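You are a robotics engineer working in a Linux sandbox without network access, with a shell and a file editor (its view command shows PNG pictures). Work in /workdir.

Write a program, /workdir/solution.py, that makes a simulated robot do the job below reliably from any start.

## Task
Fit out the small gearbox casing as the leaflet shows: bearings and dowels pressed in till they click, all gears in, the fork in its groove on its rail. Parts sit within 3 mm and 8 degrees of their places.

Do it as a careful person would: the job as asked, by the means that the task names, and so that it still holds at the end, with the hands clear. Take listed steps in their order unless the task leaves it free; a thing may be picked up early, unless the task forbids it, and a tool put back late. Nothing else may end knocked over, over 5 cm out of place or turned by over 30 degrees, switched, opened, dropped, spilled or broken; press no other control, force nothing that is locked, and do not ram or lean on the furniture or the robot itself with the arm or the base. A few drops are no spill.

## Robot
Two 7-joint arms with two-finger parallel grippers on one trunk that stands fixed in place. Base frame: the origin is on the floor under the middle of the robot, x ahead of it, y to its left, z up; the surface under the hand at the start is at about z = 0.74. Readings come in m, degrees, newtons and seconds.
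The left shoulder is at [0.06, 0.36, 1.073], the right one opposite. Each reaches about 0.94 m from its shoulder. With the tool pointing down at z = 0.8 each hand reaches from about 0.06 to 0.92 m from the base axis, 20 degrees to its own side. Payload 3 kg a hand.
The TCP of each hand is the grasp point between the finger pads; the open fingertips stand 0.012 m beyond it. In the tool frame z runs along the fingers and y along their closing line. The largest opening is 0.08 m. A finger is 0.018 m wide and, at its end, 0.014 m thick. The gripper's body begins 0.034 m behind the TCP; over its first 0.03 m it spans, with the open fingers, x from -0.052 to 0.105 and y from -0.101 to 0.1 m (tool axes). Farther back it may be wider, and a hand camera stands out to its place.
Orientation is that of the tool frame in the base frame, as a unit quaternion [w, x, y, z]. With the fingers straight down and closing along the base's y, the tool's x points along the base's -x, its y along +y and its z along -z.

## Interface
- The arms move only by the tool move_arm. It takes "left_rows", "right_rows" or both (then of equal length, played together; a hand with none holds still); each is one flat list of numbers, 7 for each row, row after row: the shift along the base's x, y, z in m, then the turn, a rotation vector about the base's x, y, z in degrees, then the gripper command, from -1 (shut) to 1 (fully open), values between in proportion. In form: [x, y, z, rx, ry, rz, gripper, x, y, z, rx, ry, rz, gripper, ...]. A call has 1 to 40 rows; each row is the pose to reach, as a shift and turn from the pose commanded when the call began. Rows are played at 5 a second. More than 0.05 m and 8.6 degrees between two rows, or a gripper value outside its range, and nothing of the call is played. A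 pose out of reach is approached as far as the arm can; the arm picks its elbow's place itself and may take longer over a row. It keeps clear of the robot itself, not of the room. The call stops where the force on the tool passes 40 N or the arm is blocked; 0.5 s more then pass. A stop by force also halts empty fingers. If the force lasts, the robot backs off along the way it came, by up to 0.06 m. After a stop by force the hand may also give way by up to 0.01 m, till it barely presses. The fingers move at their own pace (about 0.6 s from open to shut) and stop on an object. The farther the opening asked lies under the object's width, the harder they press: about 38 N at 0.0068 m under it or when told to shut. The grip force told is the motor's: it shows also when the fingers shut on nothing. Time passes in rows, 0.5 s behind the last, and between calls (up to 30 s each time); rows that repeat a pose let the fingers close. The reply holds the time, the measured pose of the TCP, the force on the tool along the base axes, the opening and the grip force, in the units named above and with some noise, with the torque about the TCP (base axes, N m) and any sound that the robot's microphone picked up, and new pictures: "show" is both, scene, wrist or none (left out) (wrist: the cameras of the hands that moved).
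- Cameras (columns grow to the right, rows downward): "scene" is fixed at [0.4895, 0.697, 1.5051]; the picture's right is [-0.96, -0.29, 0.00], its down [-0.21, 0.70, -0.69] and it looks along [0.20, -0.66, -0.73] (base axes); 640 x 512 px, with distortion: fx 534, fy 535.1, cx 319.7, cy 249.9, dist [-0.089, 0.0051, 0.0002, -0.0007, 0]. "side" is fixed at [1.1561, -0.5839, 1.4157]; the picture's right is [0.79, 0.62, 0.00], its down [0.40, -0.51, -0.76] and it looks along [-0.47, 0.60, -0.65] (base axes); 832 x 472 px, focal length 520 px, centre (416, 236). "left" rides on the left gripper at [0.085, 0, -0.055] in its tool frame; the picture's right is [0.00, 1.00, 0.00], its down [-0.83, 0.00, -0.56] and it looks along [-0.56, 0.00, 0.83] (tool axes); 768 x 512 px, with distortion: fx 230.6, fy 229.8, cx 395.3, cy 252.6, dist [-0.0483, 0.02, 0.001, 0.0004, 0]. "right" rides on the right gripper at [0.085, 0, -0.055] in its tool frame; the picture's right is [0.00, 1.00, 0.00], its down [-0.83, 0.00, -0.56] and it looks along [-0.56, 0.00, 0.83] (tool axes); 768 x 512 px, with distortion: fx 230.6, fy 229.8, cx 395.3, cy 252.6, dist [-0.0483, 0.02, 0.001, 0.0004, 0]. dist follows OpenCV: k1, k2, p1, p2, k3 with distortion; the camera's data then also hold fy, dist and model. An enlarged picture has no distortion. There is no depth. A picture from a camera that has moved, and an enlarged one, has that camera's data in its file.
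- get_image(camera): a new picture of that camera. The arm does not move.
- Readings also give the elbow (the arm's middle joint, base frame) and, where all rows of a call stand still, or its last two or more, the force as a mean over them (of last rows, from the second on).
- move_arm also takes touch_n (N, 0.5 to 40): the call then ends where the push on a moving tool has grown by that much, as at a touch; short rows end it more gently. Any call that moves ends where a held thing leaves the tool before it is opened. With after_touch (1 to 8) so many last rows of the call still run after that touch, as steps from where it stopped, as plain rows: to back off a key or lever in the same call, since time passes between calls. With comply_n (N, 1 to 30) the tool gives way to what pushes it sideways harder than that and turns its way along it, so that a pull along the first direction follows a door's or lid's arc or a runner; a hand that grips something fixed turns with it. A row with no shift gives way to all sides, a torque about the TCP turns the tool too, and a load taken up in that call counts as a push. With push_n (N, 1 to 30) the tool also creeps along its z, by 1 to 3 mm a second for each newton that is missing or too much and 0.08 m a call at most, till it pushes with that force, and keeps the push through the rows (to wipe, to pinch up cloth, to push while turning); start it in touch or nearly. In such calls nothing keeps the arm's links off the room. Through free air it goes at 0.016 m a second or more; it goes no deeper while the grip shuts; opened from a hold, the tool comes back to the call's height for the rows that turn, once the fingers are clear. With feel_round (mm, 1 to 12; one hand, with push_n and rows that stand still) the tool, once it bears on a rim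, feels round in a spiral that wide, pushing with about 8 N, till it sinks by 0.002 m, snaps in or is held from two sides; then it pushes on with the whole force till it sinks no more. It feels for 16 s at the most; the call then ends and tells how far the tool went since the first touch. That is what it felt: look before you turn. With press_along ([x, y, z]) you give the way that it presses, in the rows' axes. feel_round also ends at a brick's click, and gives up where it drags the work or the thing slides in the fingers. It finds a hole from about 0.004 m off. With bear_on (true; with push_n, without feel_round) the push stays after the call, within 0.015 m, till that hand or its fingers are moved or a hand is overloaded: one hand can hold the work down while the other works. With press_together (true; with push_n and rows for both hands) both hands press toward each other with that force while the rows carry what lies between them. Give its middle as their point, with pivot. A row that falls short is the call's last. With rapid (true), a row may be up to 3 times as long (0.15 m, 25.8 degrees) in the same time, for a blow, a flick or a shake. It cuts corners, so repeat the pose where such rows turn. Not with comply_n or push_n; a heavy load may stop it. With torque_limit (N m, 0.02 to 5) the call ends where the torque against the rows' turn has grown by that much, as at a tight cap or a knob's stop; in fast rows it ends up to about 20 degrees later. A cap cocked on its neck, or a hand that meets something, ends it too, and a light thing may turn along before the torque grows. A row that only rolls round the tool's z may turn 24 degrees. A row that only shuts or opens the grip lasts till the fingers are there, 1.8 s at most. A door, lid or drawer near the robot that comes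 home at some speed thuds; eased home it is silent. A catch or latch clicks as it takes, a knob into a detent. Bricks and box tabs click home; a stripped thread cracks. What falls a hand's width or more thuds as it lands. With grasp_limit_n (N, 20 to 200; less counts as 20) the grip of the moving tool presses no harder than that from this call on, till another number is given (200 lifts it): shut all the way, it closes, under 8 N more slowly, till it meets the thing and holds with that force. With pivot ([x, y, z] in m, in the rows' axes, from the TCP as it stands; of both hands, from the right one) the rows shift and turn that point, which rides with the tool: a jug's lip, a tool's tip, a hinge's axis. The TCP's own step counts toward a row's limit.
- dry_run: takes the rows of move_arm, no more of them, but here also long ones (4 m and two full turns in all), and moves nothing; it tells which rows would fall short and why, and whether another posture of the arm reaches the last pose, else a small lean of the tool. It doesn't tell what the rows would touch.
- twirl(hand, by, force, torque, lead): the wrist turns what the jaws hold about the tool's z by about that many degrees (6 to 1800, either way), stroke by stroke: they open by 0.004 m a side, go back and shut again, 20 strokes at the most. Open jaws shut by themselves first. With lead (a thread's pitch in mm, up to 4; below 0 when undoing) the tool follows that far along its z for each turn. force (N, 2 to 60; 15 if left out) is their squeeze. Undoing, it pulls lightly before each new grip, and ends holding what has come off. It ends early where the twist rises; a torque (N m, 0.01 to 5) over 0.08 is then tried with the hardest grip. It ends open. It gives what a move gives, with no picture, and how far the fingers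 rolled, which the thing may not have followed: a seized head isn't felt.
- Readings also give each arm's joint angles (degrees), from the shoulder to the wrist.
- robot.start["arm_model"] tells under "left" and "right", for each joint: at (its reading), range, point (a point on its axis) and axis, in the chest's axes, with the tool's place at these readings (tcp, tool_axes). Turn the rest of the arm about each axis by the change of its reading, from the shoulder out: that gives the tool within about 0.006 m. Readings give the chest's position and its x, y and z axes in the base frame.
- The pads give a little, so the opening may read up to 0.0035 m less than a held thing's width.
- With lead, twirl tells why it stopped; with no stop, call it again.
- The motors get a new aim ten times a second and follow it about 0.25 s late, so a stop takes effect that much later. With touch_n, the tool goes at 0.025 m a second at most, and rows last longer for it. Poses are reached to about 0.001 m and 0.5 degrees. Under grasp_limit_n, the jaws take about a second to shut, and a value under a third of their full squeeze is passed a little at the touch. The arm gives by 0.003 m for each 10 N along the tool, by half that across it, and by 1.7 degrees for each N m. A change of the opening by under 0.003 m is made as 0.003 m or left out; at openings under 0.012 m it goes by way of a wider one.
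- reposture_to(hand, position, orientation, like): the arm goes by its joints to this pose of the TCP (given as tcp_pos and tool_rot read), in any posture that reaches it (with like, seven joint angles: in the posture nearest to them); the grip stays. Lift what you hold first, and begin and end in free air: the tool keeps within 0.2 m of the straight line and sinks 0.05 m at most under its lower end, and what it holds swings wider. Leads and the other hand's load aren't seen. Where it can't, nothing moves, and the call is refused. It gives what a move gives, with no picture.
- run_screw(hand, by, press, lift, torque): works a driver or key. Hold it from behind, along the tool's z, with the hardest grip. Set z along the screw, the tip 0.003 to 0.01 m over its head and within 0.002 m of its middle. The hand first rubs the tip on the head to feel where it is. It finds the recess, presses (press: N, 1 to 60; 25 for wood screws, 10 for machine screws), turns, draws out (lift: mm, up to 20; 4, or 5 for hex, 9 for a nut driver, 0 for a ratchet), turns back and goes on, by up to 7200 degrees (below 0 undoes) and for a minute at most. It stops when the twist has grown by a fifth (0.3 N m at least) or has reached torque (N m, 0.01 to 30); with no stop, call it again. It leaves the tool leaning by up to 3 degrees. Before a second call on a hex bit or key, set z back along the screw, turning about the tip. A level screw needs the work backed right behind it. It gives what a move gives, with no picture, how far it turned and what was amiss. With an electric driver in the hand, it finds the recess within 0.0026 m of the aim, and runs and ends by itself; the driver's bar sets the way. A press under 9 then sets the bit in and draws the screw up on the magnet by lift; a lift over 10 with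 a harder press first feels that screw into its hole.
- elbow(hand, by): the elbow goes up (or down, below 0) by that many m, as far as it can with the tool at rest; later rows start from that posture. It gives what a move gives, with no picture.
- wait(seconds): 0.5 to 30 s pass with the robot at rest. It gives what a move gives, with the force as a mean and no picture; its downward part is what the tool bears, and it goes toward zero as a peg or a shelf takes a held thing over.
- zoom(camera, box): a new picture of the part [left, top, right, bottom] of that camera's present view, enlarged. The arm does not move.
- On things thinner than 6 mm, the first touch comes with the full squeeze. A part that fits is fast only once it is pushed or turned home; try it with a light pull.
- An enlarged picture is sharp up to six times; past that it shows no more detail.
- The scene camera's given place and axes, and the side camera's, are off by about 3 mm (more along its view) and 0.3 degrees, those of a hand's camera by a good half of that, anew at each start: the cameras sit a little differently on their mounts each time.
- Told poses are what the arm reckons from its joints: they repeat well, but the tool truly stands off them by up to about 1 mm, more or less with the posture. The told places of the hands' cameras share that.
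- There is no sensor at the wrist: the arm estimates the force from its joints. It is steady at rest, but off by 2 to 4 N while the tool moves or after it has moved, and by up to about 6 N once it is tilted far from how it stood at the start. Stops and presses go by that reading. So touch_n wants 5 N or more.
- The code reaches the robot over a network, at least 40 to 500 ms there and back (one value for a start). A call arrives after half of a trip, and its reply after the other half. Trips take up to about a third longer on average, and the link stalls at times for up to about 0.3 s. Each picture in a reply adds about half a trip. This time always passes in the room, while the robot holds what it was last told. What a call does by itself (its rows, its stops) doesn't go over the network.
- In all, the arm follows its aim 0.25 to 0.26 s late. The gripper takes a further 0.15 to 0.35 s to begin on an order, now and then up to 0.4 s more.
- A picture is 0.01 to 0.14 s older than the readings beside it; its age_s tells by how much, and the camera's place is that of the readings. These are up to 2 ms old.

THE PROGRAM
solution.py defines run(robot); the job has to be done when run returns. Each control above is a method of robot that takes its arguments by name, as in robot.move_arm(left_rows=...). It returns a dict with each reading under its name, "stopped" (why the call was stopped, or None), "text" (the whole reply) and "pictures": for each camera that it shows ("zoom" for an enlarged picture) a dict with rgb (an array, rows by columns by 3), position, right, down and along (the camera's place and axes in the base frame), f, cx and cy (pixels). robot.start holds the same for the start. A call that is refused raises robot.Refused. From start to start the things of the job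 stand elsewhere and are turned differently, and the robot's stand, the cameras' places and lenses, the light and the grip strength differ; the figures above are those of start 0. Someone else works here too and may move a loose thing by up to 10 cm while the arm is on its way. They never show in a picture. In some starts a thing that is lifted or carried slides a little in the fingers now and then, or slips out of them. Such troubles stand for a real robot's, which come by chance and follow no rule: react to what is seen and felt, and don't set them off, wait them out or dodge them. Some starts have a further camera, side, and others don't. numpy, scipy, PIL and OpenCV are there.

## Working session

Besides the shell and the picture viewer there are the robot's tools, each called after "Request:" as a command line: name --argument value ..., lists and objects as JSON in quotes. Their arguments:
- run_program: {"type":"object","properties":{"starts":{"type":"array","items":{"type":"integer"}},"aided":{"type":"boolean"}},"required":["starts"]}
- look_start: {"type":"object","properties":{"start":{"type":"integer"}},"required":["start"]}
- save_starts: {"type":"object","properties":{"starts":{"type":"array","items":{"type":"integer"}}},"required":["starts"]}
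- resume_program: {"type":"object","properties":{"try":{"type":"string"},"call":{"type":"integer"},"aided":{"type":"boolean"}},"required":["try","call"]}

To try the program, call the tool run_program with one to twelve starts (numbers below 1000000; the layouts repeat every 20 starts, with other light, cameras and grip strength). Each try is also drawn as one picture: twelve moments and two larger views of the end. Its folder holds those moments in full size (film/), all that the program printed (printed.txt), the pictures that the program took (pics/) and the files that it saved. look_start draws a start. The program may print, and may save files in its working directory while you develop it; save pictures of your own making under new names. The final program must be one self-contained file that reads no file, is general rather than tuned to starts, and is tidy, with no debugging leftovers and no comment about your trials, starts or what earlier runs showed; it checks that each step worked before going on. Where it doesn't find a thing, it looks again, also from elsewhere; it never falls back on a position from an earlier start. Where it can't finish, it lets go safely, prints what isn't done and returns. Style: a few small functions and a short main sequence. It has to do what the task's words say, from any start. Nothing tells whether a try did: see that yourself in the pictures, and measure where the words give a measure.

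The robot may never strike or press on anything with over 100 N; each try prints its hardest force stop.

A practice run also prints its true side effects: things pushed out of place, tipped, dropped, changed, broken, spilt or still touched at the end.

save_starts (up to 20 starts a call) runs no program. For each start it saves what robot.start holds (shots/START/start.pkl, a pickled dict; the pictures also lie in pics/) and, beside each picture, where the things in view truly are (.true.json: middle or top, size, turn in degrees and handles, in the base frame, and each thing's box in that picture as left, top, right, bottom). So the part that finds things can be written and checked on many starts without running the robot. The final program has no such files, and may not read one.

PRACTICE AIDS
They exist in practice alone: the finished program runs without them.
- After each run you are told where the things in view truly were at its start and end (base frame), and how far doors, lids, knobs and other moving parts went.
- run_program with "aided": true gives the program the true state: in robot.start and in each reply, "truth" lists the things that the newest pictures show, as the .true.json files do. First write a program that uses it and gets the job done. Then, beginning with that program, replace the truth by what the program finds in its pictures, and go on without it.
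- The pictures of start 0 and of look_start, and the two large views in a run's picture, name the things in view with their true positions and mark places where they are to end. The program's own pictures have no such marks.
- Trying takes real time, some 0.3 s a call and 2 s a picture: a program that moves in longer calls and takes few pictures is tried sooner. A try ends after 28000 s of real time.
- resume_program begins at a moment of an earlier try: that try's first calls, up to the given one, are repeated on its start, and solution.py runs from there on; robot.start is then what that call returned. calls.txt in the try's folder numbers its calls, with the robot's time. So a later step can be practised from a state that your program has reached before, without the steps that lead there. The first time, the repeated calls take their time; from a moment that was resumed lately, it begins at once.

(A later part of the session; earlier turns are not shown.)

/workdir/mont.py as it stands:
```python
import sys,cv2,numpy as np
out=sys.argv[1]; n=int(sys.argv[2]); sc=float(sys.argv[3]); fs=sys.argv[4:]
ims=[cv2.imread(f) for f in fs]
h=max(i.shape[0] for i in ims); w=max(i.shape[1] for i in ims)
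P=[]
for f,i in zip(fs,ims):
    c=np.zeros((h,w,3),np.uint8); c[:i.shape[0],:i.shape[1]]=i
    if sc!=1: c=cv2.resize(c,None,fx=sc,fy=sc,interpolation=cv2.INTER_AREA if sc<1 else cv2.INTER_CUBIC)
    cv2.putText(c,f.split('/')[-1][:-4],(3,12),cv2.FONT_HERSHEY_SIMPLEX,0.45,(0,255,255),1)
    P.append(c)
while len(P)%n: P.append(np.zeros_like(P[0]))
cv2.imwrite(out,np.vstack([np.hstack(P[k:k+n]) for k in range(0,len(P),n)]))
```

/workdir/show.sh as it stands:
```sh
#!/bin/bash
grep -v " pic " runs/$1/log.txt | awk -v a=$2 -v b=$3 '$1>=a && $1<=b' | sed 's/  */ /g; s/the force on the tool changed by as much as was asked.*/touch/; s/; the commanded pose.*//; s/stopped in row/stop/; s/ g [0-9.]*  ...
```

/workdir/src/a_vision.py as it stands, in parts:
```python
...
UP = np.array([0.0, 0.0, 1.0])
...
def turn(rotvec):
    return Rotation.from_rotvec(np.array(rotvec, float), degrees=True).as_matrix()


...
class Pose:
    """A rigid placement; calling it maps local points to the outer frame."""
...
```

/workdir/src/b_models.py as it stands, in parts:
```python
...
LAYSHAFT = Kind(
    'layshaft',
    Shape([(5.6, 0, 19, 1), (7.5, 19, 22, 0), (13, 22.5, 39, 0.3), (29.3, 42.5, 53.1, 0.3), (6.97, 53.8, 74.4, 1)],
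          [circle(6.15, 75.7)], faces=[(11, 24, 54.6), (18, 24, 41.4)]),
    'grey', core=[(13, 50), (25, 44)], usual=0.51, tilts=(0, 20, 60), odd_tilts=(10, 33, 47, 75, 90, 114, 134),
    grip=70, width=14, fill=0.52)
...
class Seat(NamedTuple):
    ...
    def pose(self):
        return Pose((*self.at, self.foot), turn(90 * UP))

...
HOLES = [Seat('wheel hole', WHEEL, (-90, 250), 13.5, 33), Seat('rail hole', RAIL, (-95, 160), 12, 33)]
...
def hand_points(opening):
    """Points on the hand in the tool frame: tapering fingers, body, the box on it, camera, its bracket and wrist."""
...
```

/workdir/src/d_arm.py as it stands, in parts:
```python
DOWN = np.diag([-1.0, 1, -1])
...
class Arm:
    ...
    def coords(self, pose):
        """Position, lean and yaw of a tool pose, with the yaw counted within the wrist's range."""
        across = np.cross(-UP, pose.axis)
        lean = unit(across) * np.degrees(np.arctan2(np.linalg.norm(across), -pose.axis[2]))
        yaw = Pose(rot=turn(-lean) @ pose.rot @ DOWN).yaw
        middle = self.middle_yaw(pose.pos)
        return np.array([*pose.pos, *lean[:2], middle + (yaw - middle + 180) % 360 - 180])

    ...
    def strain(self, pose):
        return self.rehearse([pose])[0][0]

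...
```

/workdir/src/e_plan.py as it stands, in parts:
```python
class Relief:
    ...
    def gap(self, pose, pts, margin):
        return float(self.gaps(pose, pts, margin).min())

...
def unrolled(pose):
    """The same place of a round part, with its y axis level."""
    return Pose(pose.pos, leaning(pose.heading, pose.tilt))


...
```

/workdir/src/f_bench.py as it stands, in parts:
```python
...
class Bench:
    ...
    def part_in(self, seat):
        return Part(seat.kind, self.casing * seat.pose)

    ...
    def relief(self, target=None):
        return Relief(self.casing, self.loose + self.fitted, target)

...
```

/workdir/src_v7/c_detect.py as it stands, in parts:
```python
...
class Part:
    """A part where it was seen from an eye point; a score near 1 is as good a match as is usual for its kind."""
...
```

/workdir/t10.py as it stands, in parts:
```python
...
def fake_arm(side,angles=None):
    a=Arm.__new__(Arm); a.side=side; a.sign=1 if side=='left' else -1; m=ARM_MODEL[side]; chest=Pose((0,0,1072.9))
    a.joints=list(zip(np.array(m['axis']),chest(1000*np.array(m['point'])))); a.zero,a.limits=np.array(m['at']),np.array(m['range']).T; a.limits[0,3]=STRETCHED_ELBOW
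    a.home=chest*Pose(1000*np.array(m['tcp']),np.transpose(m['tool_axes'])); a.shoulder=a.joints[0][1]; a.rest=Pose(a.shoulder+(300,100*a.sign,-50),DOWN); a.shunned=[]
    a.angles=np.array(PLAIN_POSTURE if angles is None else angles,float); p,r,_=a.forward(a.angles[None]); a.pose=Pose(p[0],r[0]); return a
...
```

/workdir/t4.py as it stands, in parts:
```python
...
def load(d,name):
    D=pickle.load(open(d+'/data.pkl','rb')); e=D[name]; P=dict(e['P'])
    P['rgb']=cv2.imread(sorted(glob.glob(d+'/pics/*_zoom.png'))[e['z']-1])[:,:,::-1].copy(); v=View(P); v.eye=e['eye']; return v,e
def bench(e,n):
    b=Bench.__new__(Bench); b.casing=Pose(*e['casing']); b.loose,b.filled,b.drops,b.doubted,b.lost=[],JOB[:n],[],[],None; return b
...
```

Request:
run_program --starts '[165,185,205,225,164,168,170,171,172,174,175,176]' --aided true

```text
start 165: the program ran to its end; ended at 898 s after 458 calls; force stops 0; side effects: none; picture: runs/029_start165/film.png
truly, at the start (base frame, m): ring magnet middle [0.515, -0.036, 0.757], turned -73.0 degrees; final drive wheel middle [0.535, 0.305, 0.789], turned -90.0 degrees; two-gear layshaft middle [0.7, 0.226, 0.79], turned 28.0 degrees; reverse gear middle [0.505, 0.032, 0.758], turned -23.0 degrees; grooved drive shaft middle [0.552, 0.399, 0.79], turned 93.0 degrees; bronze selector fork middle [0.605, -0.286, 0.754], turned -146.0 degrees; selector rail middle [0.53, 0.215, 0.797], turned -90.0 degrees; red-sealed bearing middle [0.493, 0.12, 0.758], turned 55.0 degrees; small sealed bearing middle [0.488, -0.141, 0.757], turned -113.0 degrees; small sealed bearing middle [0.588, -0.15, 0.757], turned -13.0 degrees; locating dowel middle [0.547, -0.187, 0.757], turned 90.0 degrees; locating dowel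 middle [0.609, -0.227, 0.757], turned -14.0 degrees; casing parts board middle [0.59, 0.05, 0.756], turned -90.0 degrees; small gearbox casing middle [0.623, 0.051, 0.785], turned -90.0 degrees
truly, at the end (base frame, m): ring magnet middle [0.582, 0.034, 0.773], turned -72.0 degrees; final drive wheel middle [0.625, 0.107, 0.797], turned -90.0 degrees; two-gear layshaft middle [0.625, 0.055, 0.799], turned 126.0 degrees; reverse gear middle [0.66, 0.009, 0.807], turned -98.0 degrees; grooved drive shaft middle [0.625, 0.009, 0.812], turned 93.0 degrees; bronze selector fork middle [0.625, -0.013, 0.826], turned -90.0 degrees; selector rail middle [0.625, -0.033, 0.817], turned -135.0 degrees; red-sealed bearing middle [0.625, 0.107, 0.774], turned -50.0 degrees; small sealed bearing middle [0.625, 0.055, 0.775], turned -173.0 degrees; small sealed bearing middle [0.625, 0.009, 0.775], turned 32.0 degrees; locating dowel middle [0.569, -0.049, 0.797], turned -78.0 degrees; locating dowel middle [0.688, 0.141, 0.797], turned -22.0 degrees
middle bearing: the hand was stopped on its way
layshaft: the fingers missed the layshaft
layshaft: the place is out of reach
layshaft: the place is out of reach
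layshaft: the place is out of reach
layshaft: the hand was stopped on its way
All parts are fitted.
fitted 12 clock 897.0 cpu 216 calls 451

start 185: the program ran to its end; ended at 695 s after 396 calls; force stops 1, the hardest at 40 N; side effects: none; picture: runs/029_start185/film.png
truly, at the start (base frame, m): ring magnet middle [0.515, -0.036, 0.757], turned -73.0 degrees; final drive wheel middle [0.535, 0.305, 0.789], turned -90.0 degrees; two-gear layshaft middle [0.7, 0.226, 0.79], turned 28.0 degrees; reverse gear middle [0.505, 0.032, 0.758], turned -23.0 degrees; grooved drive shaft middle [0.552, 0.399, 0.79], turned 93.0 degrees; bronze selector fork middle [0.605, -0.286, 0.754], turned -146.0 degrees; selector rail middle [0.53, 0.215, 0.797], turned -90.0 degrees; red-sealed bearing middle [0.493, 0.12, 0.758], turned 55.0 degrees; small sealed bearing middle [0.488, -0.141, 0.757], turned -113.0 degrees; small sealed bearing middle [0.588, -0.15, 0.757], turned -13.0 degrees; locating dowel middle [0.547, -0.187, 0.757], turned 90.0 degrees; locating dowel middle [0.609, -0.227, 0.757], turned -14.0 degrees; casing parts board middle [0.59, 0.05, 0.756], turned -90.0 degrees; small gearbox casing middle [0.623, 0.051, 0.785], turned -90.0 degrees
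truly, at the end (base frame, m): ring magnet middle [0.583, 0.033, 0.773], turned -73.0 degrees; final drive wheel middle [0.625, 0.107, 0.797], turned -90.0 degrees; two-gear layshaft middle [0.625, 0.055, 0.799], turned -77.0 degrees; reverse gear middle [0.66, 0.009, 0.807], turned -100.0 degrees; grooved drive shaft middle [0.625, 0.009, 0.812], turned 93.0 degrees; bronze selector fork middle [0.625, -0.013, 0.826], turned -90.0 degrees; selector rail middle [0.625, -0.033, 0.817], turned -135.0 degrees; red-sealed bearing middle [0.625, 0.107, 0.774], turned -64.0 degrees; small sealed bearing middle [0.625, 0.055, 0.775], turned -173.0 degrees; small sealed bearing middle [0.625, 0.009, 0.775], turned 31.0 degrees; locating dowel middle [0.57, -0.048, 0.797], turned -94.0 degrees; locating dowel middle [0.687, 0.141, 0.797], turned 123.0 degrees
All parts are fitted.
fitted 12 clock 694.6 cpu 117 calls 389

start 205: the program ran to its end; ended at 1051 s after 485 calls; force stops 0; side effects: none; picture: runs/029_start205/film.png
truly, at the start (base frame, m): ring magnet middle [0.515, -0.036, 0.757], turned -73.0 degrees; final drive wheel middle [0.535, 0.305, 0.789], turned -90.0 degrees; two-gear layshaft middle [0.7, 0.226, 0.79], turned 28.0 degrees; reverse gear middle [0.505, 0.032, 0.758], turned -23.0 degrees; grooved drive shaft middle [0.552, 0.399, 0.79], turned 93.0 degrees; bronze selector fork middle [0.605, -0.286, 0.754], turned -146.0 degrees; selector rail middle [0.53, 0.215, 0.797], turned -90.0 degrees; red-sealed bearing middle [0.493, 0.12, 0.758], turned 55.0 degrees; small sealed bearing middle [0.488, -0.141, 0.757], turned -113.0 degrees; small sealed bearing middle [0.588, -0.15, 0.757], turned -13.0 degrees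; locating dowel middle [0.547, -0.187, 0.757], turned 90.0 degrees; locating dowel middle [0.609, -0.227, 0.757], turned -14.0 degrees; small gearbox casing middle [0.623, 0.051, 0.785], turned -90.0 degrees; casing parts board middle [0.59, 0.05, 0.756], turned -90.0 degrees
truly, at the end (base frame, m): ring magnet middle [0.583, 0.033, 0.773], turned -73.0 degrees; final drive wheel middle [0.625, 0.107, 0.797], turned -90.0 degrees; two-gear layshaft middle [0.625, 0.056, 0.799], turned 130.0 degrees; reverse gear middle [0.659, 0.009, 0.807], turned -98.0 degrees; grooved drive shaft middle [0.625, 0.01, 0.812], turned 93.0 degrees; bronze selector fork middle [0.625, -0.012, 0.826], turned -91.0 degrees; selector rail middle [0.625, -0.032, 0.817], turned -45.0 degrees; small sealed bearing middle [0.625, 0.009, 0.775], turned -158.0 degrees; small sealed bearing middle [0.625, 0.055, 0.775], turned 61.0 degrees; locating dowel middle [0.569, -0.048, 0.797], turned -98.0 degrees; locating dowel middle [0.687, 0.141, 0.797], turned -165.0 degrees
layshaft: the fingers missed the layshaft
layshaft: the place is out of reach
layshaft: the layshaft is no longer where it was seen
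layshaft: the layshaft is no longer where it was seen
layshaft: the place is out of reach
layshaft: the fingers missed the layshaft
selector fork: the hand was stopped on its way
All parts are fitted.
fitted 12 clock 1050.7 cpu 363 calls 477

start 225: the program ran to its end; ended at 765 s after 399 calls; force stops 0; side effects: none; picture: runs/029_start225/film.png
truly, at the start (base frame, m): ring magnet middle [0.515, -0.036, 0.757], turned -73.0 degrees; final drive wheel middle [0.535, 0.305, 0.789], turned -90.0 degrees; two-gear layshaft middle [0.7, 0.226, 0.79], turned 28.0 degrees; reverse gear middle [0.505, 0.032, 0.758], turned -23.0 degrees; grooved drive shaft middle [0.552, 0.399, 0.79], turned 93.0 degrees; bronze selector fork middle [0.605, -0.286, 0.754], turned -146.0 degrees; selector rail middle [0.53, 0.215, 0.797], turned -90.0 degrees; red-sealed bearing middle [0.493, 0.12, 0.758], turned 55.0 degrees; small sealed bearing middle [0.488, -0.141, 0.757], turned -113.0 degrees; small sealed bearing middle [0.588, -0.15, 0.757], turned -13.0 degrees; locating dowel middle [0.547, -0.187, 0.757], turned 90.0 degrees; locating dowel middle [0.609, -0.227, 0.757], turned -14.0 degrees; casing parts board middle [0.59, 0.05, 0.756], turned -90.0 degrees; small gearbox casing middle [0.623, 0.051, 0.785], turned -90.0 degrees
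truly, at the end (base frame, m): ring magnet middle [0.583, 0.033, 0.773], turned -73.0 degrees; final drive wheel middle [0.626, 0.107, 0.797], turned -90.0 degrees; two-gear layshaft middle [0.625, 0.055, 0.799], turned 27.0 degrees; reverse gear middle [0.659, 0.009, 0.807], turned -98.0 degrees; grooved drive shaft middle [0.625, 0.009, 0.812], turned 93.0 degrees; bronze selector fork middle [0.625, -0.013, 0.826], turned -90.0 degrees; selector rail middle [0.626, -0.033, 0.817], turned -45.0 degrees; red-sealed bearing middle [0.625, 0.107, 0.774], turned -51.0 degrees; small sealed bearing middle [0.625, 0.055, 0.775], turned -174.0 degrees; small sealed bearing middle [0.625, 0.009, 0.775], turned -21.0 degrees; locating dowel middle [0.57, -0.049, 0.797], turned -100.0 degrees; locating dowel middle [0.687, 0.141, 0.797], turned 99.0 degrees
third bearing: the small bearing is no longer where it was seen
selector fork: the hand was stopped on its way
All parts are fitted.
fitted 12 clock 764.0 cpu 102 calls 393

start 164: the program ran to its end; ended at 645 s after 352 calls; force stops 1, the hardest at 40 N; side effects: none; picture: runs/029_start164/film.png
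truly, at the start (base frame, m): ring magnet middle [0.46, 0.073, 0.757], turned -150.0 degrees; final drive wheel middle [0.486, 0.338, 0.789], turned -133.0 degrees; two-gear layshaft middle [0.59, 0.195, 0.791], turned -90.0 degrees; reverse gear middle [0.625, -0.15, 0.758], turned -90.0 degrees; grooved drive shaft middle [0.585, 0.537, 0.757], turned 5.0 degrees; bronze selector fork middle [0.56, -0.353, 0.751], turned 16.0 degrees; selector rail middle [0.48, 0.185, 0.797], turned -90.0 degrees; red-sealed bearing middle [0.445, -0.005, 0.758], turned -101.0 degrees; small sealed bearing middle [0.441, -0.117, 0.757], turned 107.0 degrees; small sealed bearing middle [0.496, -0.134, 0.757], turned 14.0 degrees; locating dowel middle [0.498, -0.403, 0.745], turned -72.0 degrees; locating dowel middle [0.582, -0.271, 0.757], turned 12.0 degrees; small gearbox casing middle [0.573, 0.021, 0.785], turned -90.0 degrees; casing parts board middle [0.54, 0.02, 0.756], turned -90.0 degrees; gearbox leaflet middle [0.832, -0.094, 0.873], turned -96.0 degrees
truly, at the end (base frame, m): ring magnet middle [0.532, 0.003, 0.773], turned -135.0 degrees; final drive wheel middle [0.575, 0.077, 0.797], turned -129.0 degrees; two-gear layshaft middle [0.575, 0.025, 0.799], turned -90.0 degrees; reverse gear middle [0.609, -0.021, 0.807], turned 15.0 degrees; grooved drive shaft middle [0.575, -0.021, 0.812], turned -15.0 degrees; bronze selector fork middle [0.575, -0.043, 0.826], turned -89.0 degrees; selector rail middle [0.576, -0.063, 0.817], turned -46.0 degrees; red-sealed bearing middle [0.575, 0.077, 0.774], turned 152.0 degrees; small sealed bearing middle [0.575, 0.025, 0.775], turned 46.0 degrees; small sealed bearing middle [0.575, -0.021, 0.775], turned 59.0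 degrees; locating dowel middle [0.519, -0.079, 0.797], turned 81.0 degrees; locating dowel middle [0.637, 0.111, 0.797], turned 90.0 degrees
All parts are fitted.
fitted 12 clock 643.6 cpu 102 calls 346

start 168: the program ran to its end; ended at 684 s after 370 calls; force stops 0; side effects: none; picture: runs/029_start168/film.png
truly, at the start (base frame, m): ring magnet middle [0.488, -0.177, 0.757], turned 125.0 degrees; final drive wheel middle [0.476, 0.266, 0.787], turned -91.0 degrees; two-gear layshaft middle [0.698, 0.179, 0.791], turned 179.0 degrees; reverse gear middle [0.675, -0.17, 0.758], turned -90.0 degrees; grooved drive shaft middle [0.65, 0.265, 0.804], turned -90.0 degrees; bronze selector fork middle [0.653, -0.348, 0.751], turned -3.0 degrees; selector rail middle [0.53, 0.165, 0.797], turned -90.0 degrees; red-sealed bearing middle [0.61, -0.17, 0.758], turned -90.0 degrees; small sealed bearing middle [0.495, 0.06, 0.757], turned -65.0 degrees; small sealed bearing middle [0.555, -0.19, 0.757], turned -90.0 degrees; locating dowel middle [0.558, -0.229, 0.757], turned -36.0 degrees; locating dowel middle [0.596, -0.285, 0.757], turned 151.0 degrees; casing parts board middle [0.59, 0.0, 0.756], turned -90.0 degrees; small gearbox casing middle [0.623, 0.001, 0.785], turned -90.0 degrees
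truly, at the end (base frame, m): ring magnet middle [0.582, -0.016, 0.773], turned 125.0 degrees; final drive wheel middle [0.625, 0.057, 0.797], turned -91.0 degrees; two-gear layshaft middle [0.625, 0.005, 0.799], turned -179.0 degrees; reverse gear middle [0.659, -0.041, 0.807], turned 45.0 degrees; grooved drive shaft middle [0.625, -0.041, 0.812], turned -90.0 degrees; bronze selector fork middle [0.625, -0.062, 0.826], turned -90.0 degrees; selector rail middle [0.625, -0.082, 0.817], turned -135.0 degrees; red-sealed bearing middle [0.625, 0.057, 0.774], turned -45.0 degrees; small sealed bearing middle [0.625, 0.005, 0.775], turned -126.0 degrees; small sealed bearing middle [0.625, -0.041, 0.775], turned -105.0 degrees; locating dowel middle [0.687, 0.091, 0.797], turned -38.0 degrees; locating dowel middle [0.569, -0.098, 0.797], turned 12.0 degrees
All parts are fitted.
fitted 12 clock 682.4 cpu 79 calls 365

start 170: the program ran to its end; ended at 602 s after 379 calls; force stops 1, the hardest at 40 N; side effects: none; picture: runs/029_start170/film.png
truly, at the start (base frame, m): ring magnet middle [0.446, -0.134, 0.757], turned 95.0 degrees; final drive wheel middle [0.502, 0.249, 0.772], turned -45.0 degrees; two-gear layshaft middle [0.59, 0.075, 0.791], turned -90.0 degrees; reverse gear middle [0.451, -0.202, 0.758], turned -36.0 degrees; grooved drive shaft middle [0.6, 0.165, 0.804], turned -90.0 degrees; bronze selector fork middle [0.601, -0.459, 0.751], turned 78.0 degrees; selector rail middle [0.48, 0.065, 0.797], turned -90.0 degrees; red-sealed bearing middle [0.573, -0.291, 0.758], turned -163.0 degrees; small sealed bearing middle [0.45, -0.29, 0.757], turned -90.0 degrees; small sealed bearing middle [0.501, -0.264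, 0.757], turned 101.0 degrees; locating dowel middle [0.455, -0.463, 0.745], turned -177.0 degrees; locating dowel middle [0.544, -0.396, 0.757], turned -10.0 degrees; casing parts board middle [0.54, -0.1, 0.756], turned -90.0 degrees; small gearbox casing middle [0.573, -0.099, 0.785], turned -90.0 degrees
truly, at the end (base frame, m): ring magnet middle [0.533, -0.117, 0.773], turned 95.0 degrees; final drive wheel middle [0.575, -0.042, 0.797], turned 1.0 degrees; two-gear layshaft middle [0.575, -0.095, 0.799], turned -90.0 degrees; reverse gear middle [0.609, -0.14, 0.807], turned 69.0 degrees; grooved drive shaft middle [0.575, -0.141, 0.812], turned -90.0 degrees; bronze selector fork middle [0.575, -0.163, 0.826], turned -90.0 degrees; selector rail middle [0.575, -0.183, 0.817], turned -45.0 degrees; red-sealed bearing middle [0.575, -0.043, 0.774], turned -59.0 degrees; small sealed bearing middle [0.575, -0.095, 0.775], turned -30.0 degrees; small sealed bearing middle [0.575, -0.141, 0.775], turned 56.0 degrees; locating dowel middle [0.638, -0.009, 0.797], turned 20.0 degrees; locating dowel middle [0.52, -0.199, 0.797], turned -165.0 degrees
final drive wheel: the hand was stopped on its way
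selector fork: the hand was stopped on its way
All parts are fitted.
fitted 12 clock 601.5 cpu 83 calls 374

start 171: the program ran to its end; ended at 605 s after 371 calls; force stops 0; side effects: none; picture: runs/029_start171/film.png
truly, at the start (base frame, m): ring magnet middle [0.542, 0.057, 0.757], turned 115.0 degrees; final drive wheel middle [0.519, 0.45, 0.773], turned -151.0 degrees; two-gear layshaft middle [0.69, 0.275, 0.791], turned -90.0 degrees; reverse gear middle [0.53, 0.172, 0.758], turned -26.0 degrees; grooved drive shaft middle [0.672, 0.446, 0.79], turned -12.0 degrees; bronze selector fork middle [0.679, -0.198, 0.763], turned -2.0 degrees; selector rail middle [0.58, 0.265, 0.797], turned -90.0 degrees; red-sealed bearing middle [0.665, -0.108, 0.758], turned 47.0 degrees; small sealed bearing middle [0.547, -0.071, 0.757], turned -150.0 degrees; small sealed bearing middle [0.734, -0.069, 0.757], turned 139.0 degrees; locating dowel middle [0.577, -0.133, 0.757], turned 37.0 degrees; locating dowel middle [0.723, -0.249, 0.745], turned -5.0 degrees; small gearbox casing middle [0.673, 0.101, 0.785], turned -90.0 degrees; casing parts board middle [0.64, 0.1, 0.756], turned -90.0 degrees; gearbox leaflet middle [0.962, 0.06, 0.873], turned -101.0 degrees
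truly, at the end (base frame, m): ring magnet middle [0.633, 0.083, 0.773], turned 114.0 degrees; final drive wheel middle [0.676, 0.157, 0.797], turned 167.0 degrees; two-gear layshaft middle [0.675, 0.105, 0.799], turned -90.0 degrees; reverse gear middle [0.709, 0.059, 0.807], turned -101.0 degrees; grooved drive shaft middle [0.675, 0.059, 0.812], turned -12.0 degrees; bronze selector fork middle [0.675, 0.037, 0.826], turned -89.0 degrees; selector rail middle [0.675, 0.017, 0.817], turned -135.0 degrees; red-sealed bearing middle [0.675, 0.157, 0.774], turned 122.0 degrees; small sealed bearing middle [0.675, 0.105, 0.775], turned -105.0 degrees; small sealed bearing middle [0.675, 0.059, 0.775], turned -176.0 degrees; locating dowel middle [0.62, 0.001, 0.797], turned 61.0 degrees; locating dowel middle [0.738, 0.191, 0.797], turned 65.0 degrees
All parts are fitted.
fitted 12 clock 604.3 cpu 70 calls 365

start 172: the program ran to its end; ended at 633 s after 359 calls; force stops 0; side effects: none; picture: runs/029_start172/film.png
truly, at the start (base frame, m): ring magnet middle [0.511, 0.148, 0.757], turned 43.0 degrees; final drive wheel middle [0.565, 0.42, 0.789], turned 93.0 degrees; two-gear layshaft middle [0.64, 0.275, 0.791], turned -90.0 degrees; reverse gear middle [0.694, -0.079, 0.758], turned -157.0 degrees; grooved drive shaft middle [0.471, 0.35, 0.802], turned 81.0 degrees; bronze selector fork middle [0.68, -0.154, 0.765], turned -90.0 degrees; selector rail middle [0.53, 0.265, 0.797], turned -90.0 degrees; red-sealed bearing middle [0.628, -0.08, 0.758], turned 15.0 degrees; small sealed bearing middle [0.5, -0.09, 0.757], turned -90.0 degrees; small sealed bearing middle [0.555, -0.09, 0.757], turned -90.0 degrees; locating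 dowel middle [0.662, -0.284, 0.745], turned 177.0 degrees; locating dowel middle [0.632, -0.184, 0.757], turned -43.0 degrees; casing parts board middle [0.59, 0.1, 0.756], turned -90.0 degrees; small gearbox casing middle [0.623, 0.101, 0.785], turned -90.0 degrees; gearbox leaflet middle [0.895, 0.015, 0.873], turned -98.0 degrees
truly, at the end (base frame, m): ring magnet middle [0.583, 0.083, 0.773], turned 43.0 degrees; final drive wheel middle [0.625, 0.157, 0.797], turned 49.0 degrees; two-gear layshaft middle [0.626, 0.105, 0.799], turned -90.0 degrees; reverse gear middle [0.66, 0.059, 0.807], turned -52.0 degrees; grooved drive shaft middle [0.625, 0.059, 0.812], turned 80.0 degrees; bronze selector fork middle [0.625, 0.037, 0.826], turned -90.0 degrees; selector rail middle [0.625, 0.017, 0.817], turned -135.0 degrees; red-sealed bearing middle [0.625, 0.157, 0.774], turned -60.0 degrees; small sealed bearing middle [0.625, 0.105, 0.775], turned -45.0 degrees; small sealed bearing middle [0.625, 0.059, 0.775], turned -46.0 degrees; locating dowel middle [0.687, 0.191, 0.797], turned -113.0 degrees; locating dowel middle [0.57, 0.001, 0.797], turned 82.0 degrees
truly, parts that move: brown carton right bottom flap turns from 90 (shut) to 0 (open) degrees: -0 at the start, -0 to -0 on the way, -0 at the end; brown carton back bottom flap turns from 90 (shut) to 0 (open) degrees: 0 at the start, 0 to 0 on the way, 0 at the end; brown carton left bottom flap turns from 90 (shut) to 0 (open) degrees: 0 at the start, 0 to 0 on the way, 0 at the end
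All parts are fitted.
fitted 12 clock 632.4 cpu 86 calls 353

start 174: the program ran to its end; ended at 514 s after 340 calls; force stops 0; side effects: none; picture: runs/029_start174/film.png
truly, at the start (base frame, m): ring magnet middle [0.502, -0.011, 0.757], turned 127.0 degrees; final drive wheel middle [0.558, 0.306, 0.775], turned 27.0 degrees; two-gear layshaft middle [0.64, 0.125, 0.791], turned -90.0 degrees; reverse gear middle [0.696, -0.21, 0.758], turned 115.0 degrees; grooved drive shaft middle [0.721, 0.462, 0.757], turned 120.0 degrees; bronze selector fork middle [0.548, -0.407, 0.751], turned 50.0 degrees; selector rail middle [0.53, 0.115, 0.797], turned -90.0 degrees; red-sealed bearing middle [0.61, -0.22, 0.758], turned -90.0 degrees; small sealed bearing middle [0.5, -0.24, 0.757], turned -90.0 degrees; small sealed bearing middle [0.554, -0.215, 0.757], turned 105.0 degrees; locating dowel middle [0.702, -0.431, 0.745], turned -74.0 degrees; locating dowel middle [0.625, -0.341, 0.757], turned 145.0 degrees; casing parts board middle [0.59, -0.05, 0.756], turned -90.0 degrees; small gearbox casing middle [0.623, -0.049, 0.785], turned -90.0 degrees
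truly, at the end (base frame, m): ring magnet middle [0.582, -0.067, 0.773], turned 127.0 degrees; final drive wheel middle [0.625, 0.007, 0.797], turned 27.0 degrees; two-gear layshaft middle [0.625, -0.044, 0.799], turned -90.0 degrees; reverse gear middle [0.66, -0.09, 0.807], turned -140.0 degrees; grooved drive shaft middle [0.625, -0.09, 0.812], turned 136.0 degrees; bronze selector fork middle [0.625, -0.112, 0.826], turned -90.0 degrees; selector rail middle [0.625, -0.132, 0.817], turned -45.0 degrees; red-sealed bearing middle [0.625, 0.007, 0.774], turned -45.0 degrees; small sealed bearing middle [0.625, -0.045, 0.775], turned -30.0 degrees; small sealed bearing middle [0.625, -0.091, 0.775], turned 150.0 degrees; locating dowel middle [0.57, -0.149, 0.797], turned -165.0 degrees; locating dowel middle [0.687, 0.041, 0.797], turned 11.0 degrees
All parts are fitted.
fitted 12 clock 514.1 cpu 69 calls 335

start 175: the program ran to its end; ended at 705 s after 418 calls; force stops 0; side effects: none; picture: runs/029_start175/film.png
truly, at the start (base frame, m): ring magnet middle [0.531, -0.087, 0.757], turned -136.0 degrees; final drive wheel middle [0.529, 0.311, 0.772], turned -16.0 degrees; two-gear layshaft middle [0.69, 0.125, 0.791], turned -90.0 degrees; reverse gear middle [0.725, -0.22, 0.758], turned -90.0 degrees; grooved drive shaft middle [0.732, 0.491, 0.757], turned -34.0 degrees; bronze selector fork middle [0.711, -0.38, 0.758], turned 144.0 degrees; selector rail middle [0.58, 0.115, 0.797], turned -90.0 degrees; red-sealed bearing middle [0.66, -0.22, 0.758], turned -90.0 degrees; small sealed bearing middle [0.536, -0.172, 0.757], turned -54.0 degrees; small sealed bearing middle [0.533, 0.007, 0.757], turned 67.0 degrees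; locating dowel middle [0.558, -0.281, 0.757], turned -130.0 degrees; locating dowel middle [0.591, -0.369, 0.757], turned 50.0 degrees; casing parts board middle [0.64, -0.05, 0.756], turned -90.0 degrees; small gearbox casing middle [0.673, -0.049, 0.785], turned -90.0 degrees
truly, at the end (base frame, m): ring magnet middle [0.632, -0.067, 0.773], turned -136.0 degrees; final drive wheel middle [0.675, 0.008, 0.797], turned -30.0 degrees; two-gear layshaft middle [0.675, -0.045, 0.799], turned -77.0 degrees; reverse gear middle [0.709, -0.09, 0.807], turned -165.0 degrees; grooved drive shaft middle [0.676, -0.09, 0.812], turned -97.0 degrees; bronze selector fork middle [0.675, -0.112, 0.826], turned -90.0 degrees; selector rail middle [0.675, -0.132, 0.817], turned -45.0 degrees; red-sealed bearing middle [0.675, 0.007, 0.774], turned -45.0 degrees; small sealed bearing middle [0.675, -0.091, 0.775], turned -87.0 degrees; small sealed bearing middle [0.675, -0.045, 0.775], turned 7.0 degrees; locating dowel middle [0.619, -0.148, 0.797], turned 28.0 degrees; locating dowel middle [0.737, 0.041, 0.797], turned -119.0 degrees
middle bearing: the hand was stopped on its way
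third bearing: the hand was stopped on its way
third bearing: the hand was stopped on its way
All parts are fitted.
fitted 12 clock 703.9 cpu 90 calls 412

start 176: the program ran to its end; ended at 533 s after 341 calls; force stops 1, the hardest at 40 N; side effects: none; picture: runs/029_start176/film.png
truly, at the start (base frame, m): ring magnet middle [0.507, 0.039, 0.757], turned -138.0 degrees; final drive wheel middle [0.535, 0.205, 0.789], turned -90.0 degrees; two-gear layshaft middle [0.698, 0.133, 0.791], turned 45.0 degrees; reverse gear middle [0.675, -0.22, 0.758], turned -90.0 degrees; grooved drive shaft middle [0.602, 0.31, 0.79], turned -72.0 degrees; bronze selector fork middle [0.572, -0.39, 0.754], turned -140.0 degrees; selector rail middle [0.53, 0.115, 0.797], turned -90.0 degrees; red-sealed bearing middle [0.492, -0.084, 0.758], turned -81.0 degrees; small sealed bearing middle [0.5, -0.24, 0.757], turned -90.0 degrees; small sealed bearing middle [0.583, -0.258, 0.757], turned -146.0 degrees; locating dowel middle [0.509, -0.275, 0.757], turned 167.0 degrees; locating dowel middle [0.59, -0.308, 0.757], turned -94.0 degrees; casing parts board middle [0.59, -0.05, 0.756], turned -90.0 degrees; small gearbox casing middle [0.623, -0.049, 0.785], turned -90.0 degrees; gearbox leaflet middle [0.928, -0.049, 0.873], turned -94.0 degrees
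truly, at the end (base frame, m): ring magnet middle [0.582, -0.067, 0.773], turned -153.0 degrees; final drive wheel middle [0.625, 0.007, 0.797], turned -90.0 degrees; two-gear layshaft middle [0.625, -0.045, 0.799], turned 43.0 degrees; reverse gear middle [0.66, -0.091, 0.807], turned 15.0 degrees; grooved drive shaft middle [0.625, -0.091, 0.812], turned -72.0 degrees; bronze selector fork middle [0.625, -0.113, 0.826], turned -90.0 degrees; selector rail middle [0.625, -0.133, 0.817], turned -45.0 degrees; red-sealed bearing middle [0.625, 0.007, 0.774], turned 176.0 degrees; small sealed bearing middle [0.625, -0.045, 0.775], turned -75.0 degrees; small sealed bearing middle [0.625, -0.091, 0.775], turned -116.0 degrees; locating dowel middle [0.687, 0.041, 0.797], turned 125.0 degrees; locating dowel middle [0.57, -0.149, 0.797], turned 11.0 degrees
All parts are fitted.
fitted 12 clock 532.8 cpu 84 calls 336
```

```bash
cd /workdir; for s in 165 205; do echo "#### $s"; a=$(grep "===== layshaft" runs/029_start$s/log.txt | head -1 | awk '{print $1}'); b=$(grep "===== reverse" runs/029_start$s/log.txt | head -1 | awk '{print $1}'); ./show.sh 029_start$s $a $b 150 | grep -v "hand est\|refit\|hold\|close wide\|untwisted\|over est" | sed 's/selector rail [^;]*;\?//g; s/reverse gear [^;]*;\?//g'; done; grep "check est\|snap" runs/029_start205/log.txt | head -3 | cut -c1-200
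```

```text
#### 165
 279 check 0.91 (0.09 0.16 -0.94) 0.41
 279 check est (624.6 108.3 795.9) tilt 0.41 low 0.51 est-true (-0.38 1.34 -1.06) true tilt 0.00
 279 ===== layshaft
 281 seen layshaft 0.69 (154.3 157.1 28.3) t61; dowel 0.66 (17.4 170.5 44.5) t2
 286 seen layshaft 1.05 (155.7 156.8 24.7) t135
 286 plan none
 301 close layshaft 0.89 (1.11 0.28 0.16) 133.23
 301 part est (775.8 211.5 769.9) tilt 133.87 low -1.90 est-true (-0.22 1.48 -0.09) true tilt 133.00
 301 turn over
 309 mv l 6 touch_n at (757.2 205.4 790.4) err (0.84 0.75 0.78) 0.00 F (-2.30 -0.80 1.80) w 19.80 
 310 !! the fingers missed the layshaft
 313 ===== layshaft
 316 seen layshaft 0.80 (154.5 164.1 25.4) t132
 334 seen layshaft 0.96 (155.6 159.4 23.1) t134
 338 seen layshaft 0.75 (157.1 160.7 23.7) t133
 338 plan none
 355 close layshaft 0.88 (-0.69 -2.01 0.33) 133.57
 355 part est (775.1 213.5 770.2) tilt 133.74 low -1.65 est-true (-0.92 0.50 0.18) true tilt 132.00
 355 turn over
 355 !! the place is out of reach
 358 ===== layshaft
 359 seen layshaft 0.88 (156.0 159.3 23.1) t134
 363 seen layshaft 0.76 (157.2 159.9 21.9) t138
 363 plan none
 381 close layshaft 0.88 (-0.67 -1.10 1.76) 133.66
 381 part est (775.2 213.5 769.8) tilt 133.83 low -2.03 est-true (-0.76 0.52 -0.22) true tilt 132.00
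 381 turn over
 381 !! the place is out of reach
 384 ===== layshaft
 385 seen layshaft 0.78 (154.3 164.3 25.6) t132
 399 seen layshaft 0.97 (154.9 158.8 24.8) t134; layshaft 0.80 (167.5 140.7 99.1) t33; dowel 0.66 (15.6 166.1 44.4) t12
 417 seen layshaft 0.80 (156.3 160.1 24.8) t134
 417 plan none
 417 !! the place is out of reach
 430 ===== layshaft
 432 seen layshaft 0.73 (156.6 160.1 25.3) t134
 432 plan none
 451 close layshaft 0.84 (-0.92 -1.01 -0.48) 133.55
 451 part est (774.8 213.7 770.5) tilt 133.49 low -1.33 est-true (-1.21 0.67 0.54) true tilt 132.00
 451 turn over
 459 mv l 6 touch_n at (755.0 207.8 790.2) err (0.09 -0.03 -0.13) 0.00 F (-0.80 -0.90 -0.60) w 18.70 
 460 lay 660.00 (657.1 -154.6 779.3 8.2 -27.8 16.5) 86.00 0.50
 469 mv l 6 touch_n at (657.1 -154.6 779.3) err (0.40 0.07 -0.35) 0.00 F (-0.30 -1.40 -1.40) w 11.20 
 474 ===== layshaft
 484 seen layshaft 0.97 (71.5 -203.7 38.1) t88
 484 plan 5.3 r pick(y197 t8) place(y180 t80) -> layshaft contact 13.5
 493 close layshaft 0.88 (0.20 0.74 1.77) 91.21
 493 part est (687.2 -149.7 778.9) tilt 90.00 low -2.24 est-true (-1.79 -1.71 -1.07) true tilt 90.00
 493 plan 5.2 r pick(y197 t5) place(y180 t85) -> layshaft contact 12.5
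 498 mv r 6 touch_n at (718.3 -140.2 778.9) err (-0.77 0.63 -0.01) 0.00 F (-2.60 0.60 -0.50) w 19.80 
 500 mv r 18 at (718.0 -140.1 865.2) err (86.8 -182.3 -29.4) 84.74 F (-1.00 -0.60 -2.60) w 0.00 stop 4 (right hand): the held thing left the tool
 500 !! again: the hand was stopped on its way
 500 !! the hand was stopped on its way
 503 ===== layshaft
 511 seen selector fork 1.13 (-24.4 -347.0 19.7) t1; layshaft 0.73 (69.2 -207.0 36.1) t60; dowel 0.88 (-16.1 -284.5 17.0) t99
 520 seen layshaft 0.89 (69.7 -205.6 36.1) t60; dowel 1.18 (-77.3 -244.9 16.1) t90; layshaft 0.76 (61.7 -88.4 61.6) t33; dowel 0.76 (-11.6 -285.7 16.1
 537 seen layshaft 0.89 (69.6 -205.9 36.2) t60
 537 plan 3.2 r pick(y20 t10) place(y75 t50) -> layshaft contact 10.0
 543 close layshaft 0.67 (-0.48 0.18 2.19) 57.00
 543 part est (686.2 -152.1 774.0) tilt 58.02 low -2.53 est-true (-0.81 -1.14 -1.04) true tilt 61.00
 543 plan 2.3 r pick(y20 t18) place(y75 t40) -> layshaft contact 10.5
 548 mv r 6 touch_n at (712.5 -143.8 797.7) err (0.31 -0.96 -0.53) 0.00 F (-1.70 -2.10 -1.20) w 20.20 
 562 mv r 8 touch_n at (623.8 49.6 863.7) err (0.58 0.03 -0.67) 0.00 F (-2.20 0.00 -3.70) w 13.70 
 568 mv r 12 touch_n at (623.7 49.7 836.1) err (-0.20 -0.84 0.22) 0.00 F (-1.40 -0.70 -4.50) w 13.70 
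 568 depth (0.00 0.00 0.00)
 571 check 0.84 (-0.20 -0.38 -0.52) 0.28
 571 check est (624.7 53.8 798.2) tilt 0.28 low 0.96 est-true (-0.26 -1.15 -0.83) true tilt 0.00
 571 ===== reverse gear
#### 205
 230 check 0.90 (0.16 -0.30 -0.92) 0.44
 230 check est (626.1 108.8 796.0) tilt 0.44 low 0.52 est-true (1.13 1.79 -1.03) true tilt 0.00
 230 ===== layshaft
 232 seen layshaft 0.66 (154.4 158.3 27.7) t59
 234 seen layshaft 0.84 (156.7 160.4 24.9) t133
 234 plan none
 254 close layshaft 0.83 (-0.99 -2.38 -0.75) 134.82
 254 part est (775.6 215.5 770.5) tilt 134.42 low -1.27 est-true (-0.41 1.47 0.46) true tilt 133.00
 254 turn over
 262 mv l 6 touch_n at (756.7 211.3 790.7) err (0.99 0.31 0.30) 0.00 F (0.50 -2.10 1.20) w 19.50 
 263 !! the fingers missed the layshaft
 266 ===== layshaft
 268 seen layshaft 0.90 (156.4 158.1 23.8) t134
 270 seen layshaft 0.68 (157.3 160.7 25.5) t132
 270 plan none
 289 close layshaft 0.83 (-0.87 -2.50 -1.48) 133.84
 289 part est (776.3 215.2 769.7) tilt 133.84 low -2.08 est-true (0.25 2.21 -0.26) true tilt 132.00
 289 turn over
 289 !! the place is out of reach
 291 ===== layshaft
 294 seen layshaft 0.79 (155.5 159.1 25.0) t136
 310 seen layshaft 0.72 (156.9 159.3 23.5) t138
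 331 seen layshaft 0.84 (156.2 158.8 24.5) t135; layshaft 0.69 (30.2 105.2 46.4) t134; layshaft 0.70 (67.1 33.0 54.5) t35
 362 seen layshaft 0.78 (149.6 162.7 41.2) t16
 362 plan 2.2 l pick(y-8 t6) place(y-15 t10) -> layshaft contact 16.0
 380 close layshaft 0.30 (-4.08 -0.12 -4.13) 16.38
 380 !! the layshaft is no longer where it was seen
 382 ===== layshaft
 384 seen layshaft 0.75 (32.5 90.9 46.5) t132; layshaft 0.66 (156.9 158.4 24.2) t136
 402 seen layshaft 0.75 (157.9 159.2 23.4) t140
 422 seen layshaft 0.83 (156.3 158.5 24.1) t135; layshaft 0.69 (66.7 32.6 54.5) t35; layshaft 0.66 (30.3 104.5 46.1) t133
 440 seen layshaft 0.65 (140.6 156.4 43.3) t18
 440 plan 0.7 l pick(y13 t8) place(y15 t10) -> layshaft contact 16.0
 458 close layshaft 0.33 (2.26 0.45 1.40) 16.08
 458 !! the layshaft is no longer where it was seen
 460 ===== layshaft
 462 seen 
 479 seen layshaft 0.71 (165.2 139.1 104.9) t33; layshaft 0.66 (139.5 152.6 53.2) t33
 500 seen  layshaft 0.76 (156.3 158.3 24.1) t135; layshaft 0.70 (67.4 31.9 54.2) t35
 516 seen layshaft 0.69 (169.8 132.0 103.1) t32; layshaft 0.66 (157.6 161.0 25.5) t132
 516 plan none
 516 !! the place is out of reach
 530 ===== layshaft
 532 seen layshaft 0.77 (155.8 158.9 25.3) t136; layshaft 0.76 (32.0 91.6 46.4) t133
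 550 seen layshaft 0.84 (156.6 158.3 24.8) t135
 566 seen layshaft 0.83 (157.0 158.8 24.8) t134
 566 plan none
 582 close layshaft 0.84 (-0.46 -0.83 -0.61) 133.91
 582 part est (776.4 215.0 770.1) tilt 133.73 low -1.70 est-true (0.44 2.04 0.14) true tilt 132.00
 582 turn over
 589 mv l 6 touch_n at (756.3 210.6 789.8) err (0.04 0.25 0.49) 0.00 F (-1.10 -1.60 0.80) w 19.10 
 591 !! the fingers missed the layshaft
 593 ===== layshaft
 596 seen layshaft 0.81 (157.2 158.9 23.6) t134; layshaft 0.73 (31.8 92.2 46.5) t134
 599 seen layshaft 0.70 (157.1 158.9 23.6) t134
 599 plan none
 616 close layshaft 0.86 (-0.23 -0.39 2.01) 132.64
 616 part est (776.0 215.3 771.7) tilt 133.10 low -0.23 est-true (0.05 2.32 1.70) true tilt 132.00
 616 turn over
 624 mv l 6 touch_n at (755.7 210.7 791.2) err (-0.16 -0.03 0.05) 0.00 F (-0.20 -0.80 1.60) w 18.70 
 625 lay 660.00 (610.1 -161.0 775.4 6.6 -29.3 12.8) 80.00 0.50
 634 mv l 6 touch_n at (610.1 -161.0 775.4) err (-0.39 -0.77 0.40) 0.00 F (1.00 0.70 -4.90) w 10.90 
 638 ===== layshaft
 648 seen dowel 1.03 (-18.8 -284.5 15.1) t98; layshaft 0.76 (8.5 -215.1 38.1) t60
 648 plan 1.7 r pick(y14 t20) place(y75 t40) -> layshaft contact 16.5
 654 close layshaft 0.69 (-0.54 0.65 0.82) 61.10
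 654 part est (627.7 -158.9 775.0) tilt 60.90 low -0.07 est-true (-1.31 0.11 -0.01) true tilt 61.00
 654 plan 1.6 r pick(y12 t21) place(y75 t40) -> layshaft contact 16.5
 660 mv r 6 touch_n at (655.4 -152.8 790.8) err (-0.04 -0.02 -0.35) 0.00 F (-0.90 -0.10 0.40) w 19.70 
 672 mv r 8 touch_n at (624.8 55.5 859.9) err (-0.08 0.37 0.02) 0.00 F (0.50 -0.80 -0.50) w 13.70 
 679 mv r 12 touch_n at (624.7 55.6 832.2) err (0.07 -0.17 0.14) 0.00 F (0.20 -2.10 -0.50) w 13.70 
 679 depth (0.00 0.00 0.00)
 681 check 0.81 (0.42 -0.38 -1.17) 0.06
 681 check est (625.0 55.0 798.0) tilt 0.06 low 0.32 est-true (0.03 0.00 -0.95) true tilt 0.00
 681 ===== reverse gear
   82    check est (625.9 108.8 775.9) tilt 0.35 low 10.17 est-true (0.94 1.79 0.87) true tilt 0.00
   90    mv l 10 push_n,press_along at (626.4 109.2 792.6) err (0.25 -0.06 -1.96) 0.00 F (-10.8 5.3 30.8) w 0.00 g 22.80 q [-3,41,27,109,-30,37,-62] heard: snap
  123    check est (624.9 55.4 776.2) tilt 0.19 low 11.93 est-true (-0.08 0.37 0.19) true tilt 0.00
```

```bash
cd /workdir; R=runs/029_start205; grep " pic " $R/log.txt | awk '$1>230 && $1<300 || $1>575&&$1<660'; cat > t13.py <<'E'
from t10 import *
d='runs/029_start205'; D=pickle.load(open(d+'/data.pkl','rb')); names=[n for n in D if 'close' in n]
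for n in names:
    v,e=load(d,n); p=Part(LAYSHAFT,Pose(*e['pose']))
    if abs(p.pose.tilt-133)>5: continue
    b=bench(e,5); b.loose=[p,b.part_in(HOLES[1])]; r=b.relief(p); a=fake_arm('left'); pose=unrolled(p.pose)
    print(n,'heading',round(pose.heading),'tilt',round(pose.tilt),'tool',a.coords(v.tool).round())
    for pitch in range(-145,-85,10):
        for flip in (0,180):
            t=pose*Pose(7*UP,turn((0,pitch,0))@turn(flip*UP)@DOWN)
            print('   ',pitch,flip,a.coords(t)[3:].round(),'gaps',[round(r.gap(t,hand_points(19),m)) for m in (1,3,8)],'strain %.1f'%a.strain(t))
    break
E
python t13.py; python mont.py m1.png 3 0.7 $(ls $R/d04[1-9]_*.jpg | head -6)
```

```text
  232       pic d043_seen call 149
  234       pic d044_seen call 151
  254       pic d045_close call 153
  268       pic d046_seen call 161
  270       pic d047_seen call 163
  289       pic d048_close call 165
  294       pic d049_seen call 169
  582       pic d066_close call 212
  596       pic d067_seen call 221
  599       pic d068_seen call 223
  616       pic d069_close call 225
  648       pic d070_seen call 240
  654       pic d071_close call 242
d045_close heading 12 tilt 135 tool [782. 218. 842.   0.  -0.  -0.]
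    -145 0 [  2. -10.  12.] gaps [0, -5, -5] strain 0.0
    -145 180 [   2.  -10. -168.] gaps [0, -43, -43] strain 0.0
    -135 0 [ 0. -0. 12.] gaps [0, -10, -10] strain 0.0
    -135 180 [   0.   -0. -168.] gaps [-18, -73, -73] strain 0.0
    -125 0 [-2. 10. 12.] gaps [1, -29, -29] strain 0.0
    -125 180 [  -2.   10. -168.] gaps [-47, -102, -102] strain 0.0
    -115 0 [-4. 19. 12.] gaps [2, -47, -47] strain 0.0
    -115 180 [  -4.   19. -168.] gaps [-71, -126, -126] strain 0.0
    -105 0 [-6. 29. 12.] gaps [-6, -61, -61] strain 20.3
    -105 180 [  -6.   29. -168.] gaps [-91, -146, -146] strain 19.9
    -95 0 [-8. 39. 12.] gaps [-34, -83, -83] strain 71.7
    -95 180 [  -8.   39. -168.] gaps [-109, -164, -164] strain 72.0
```

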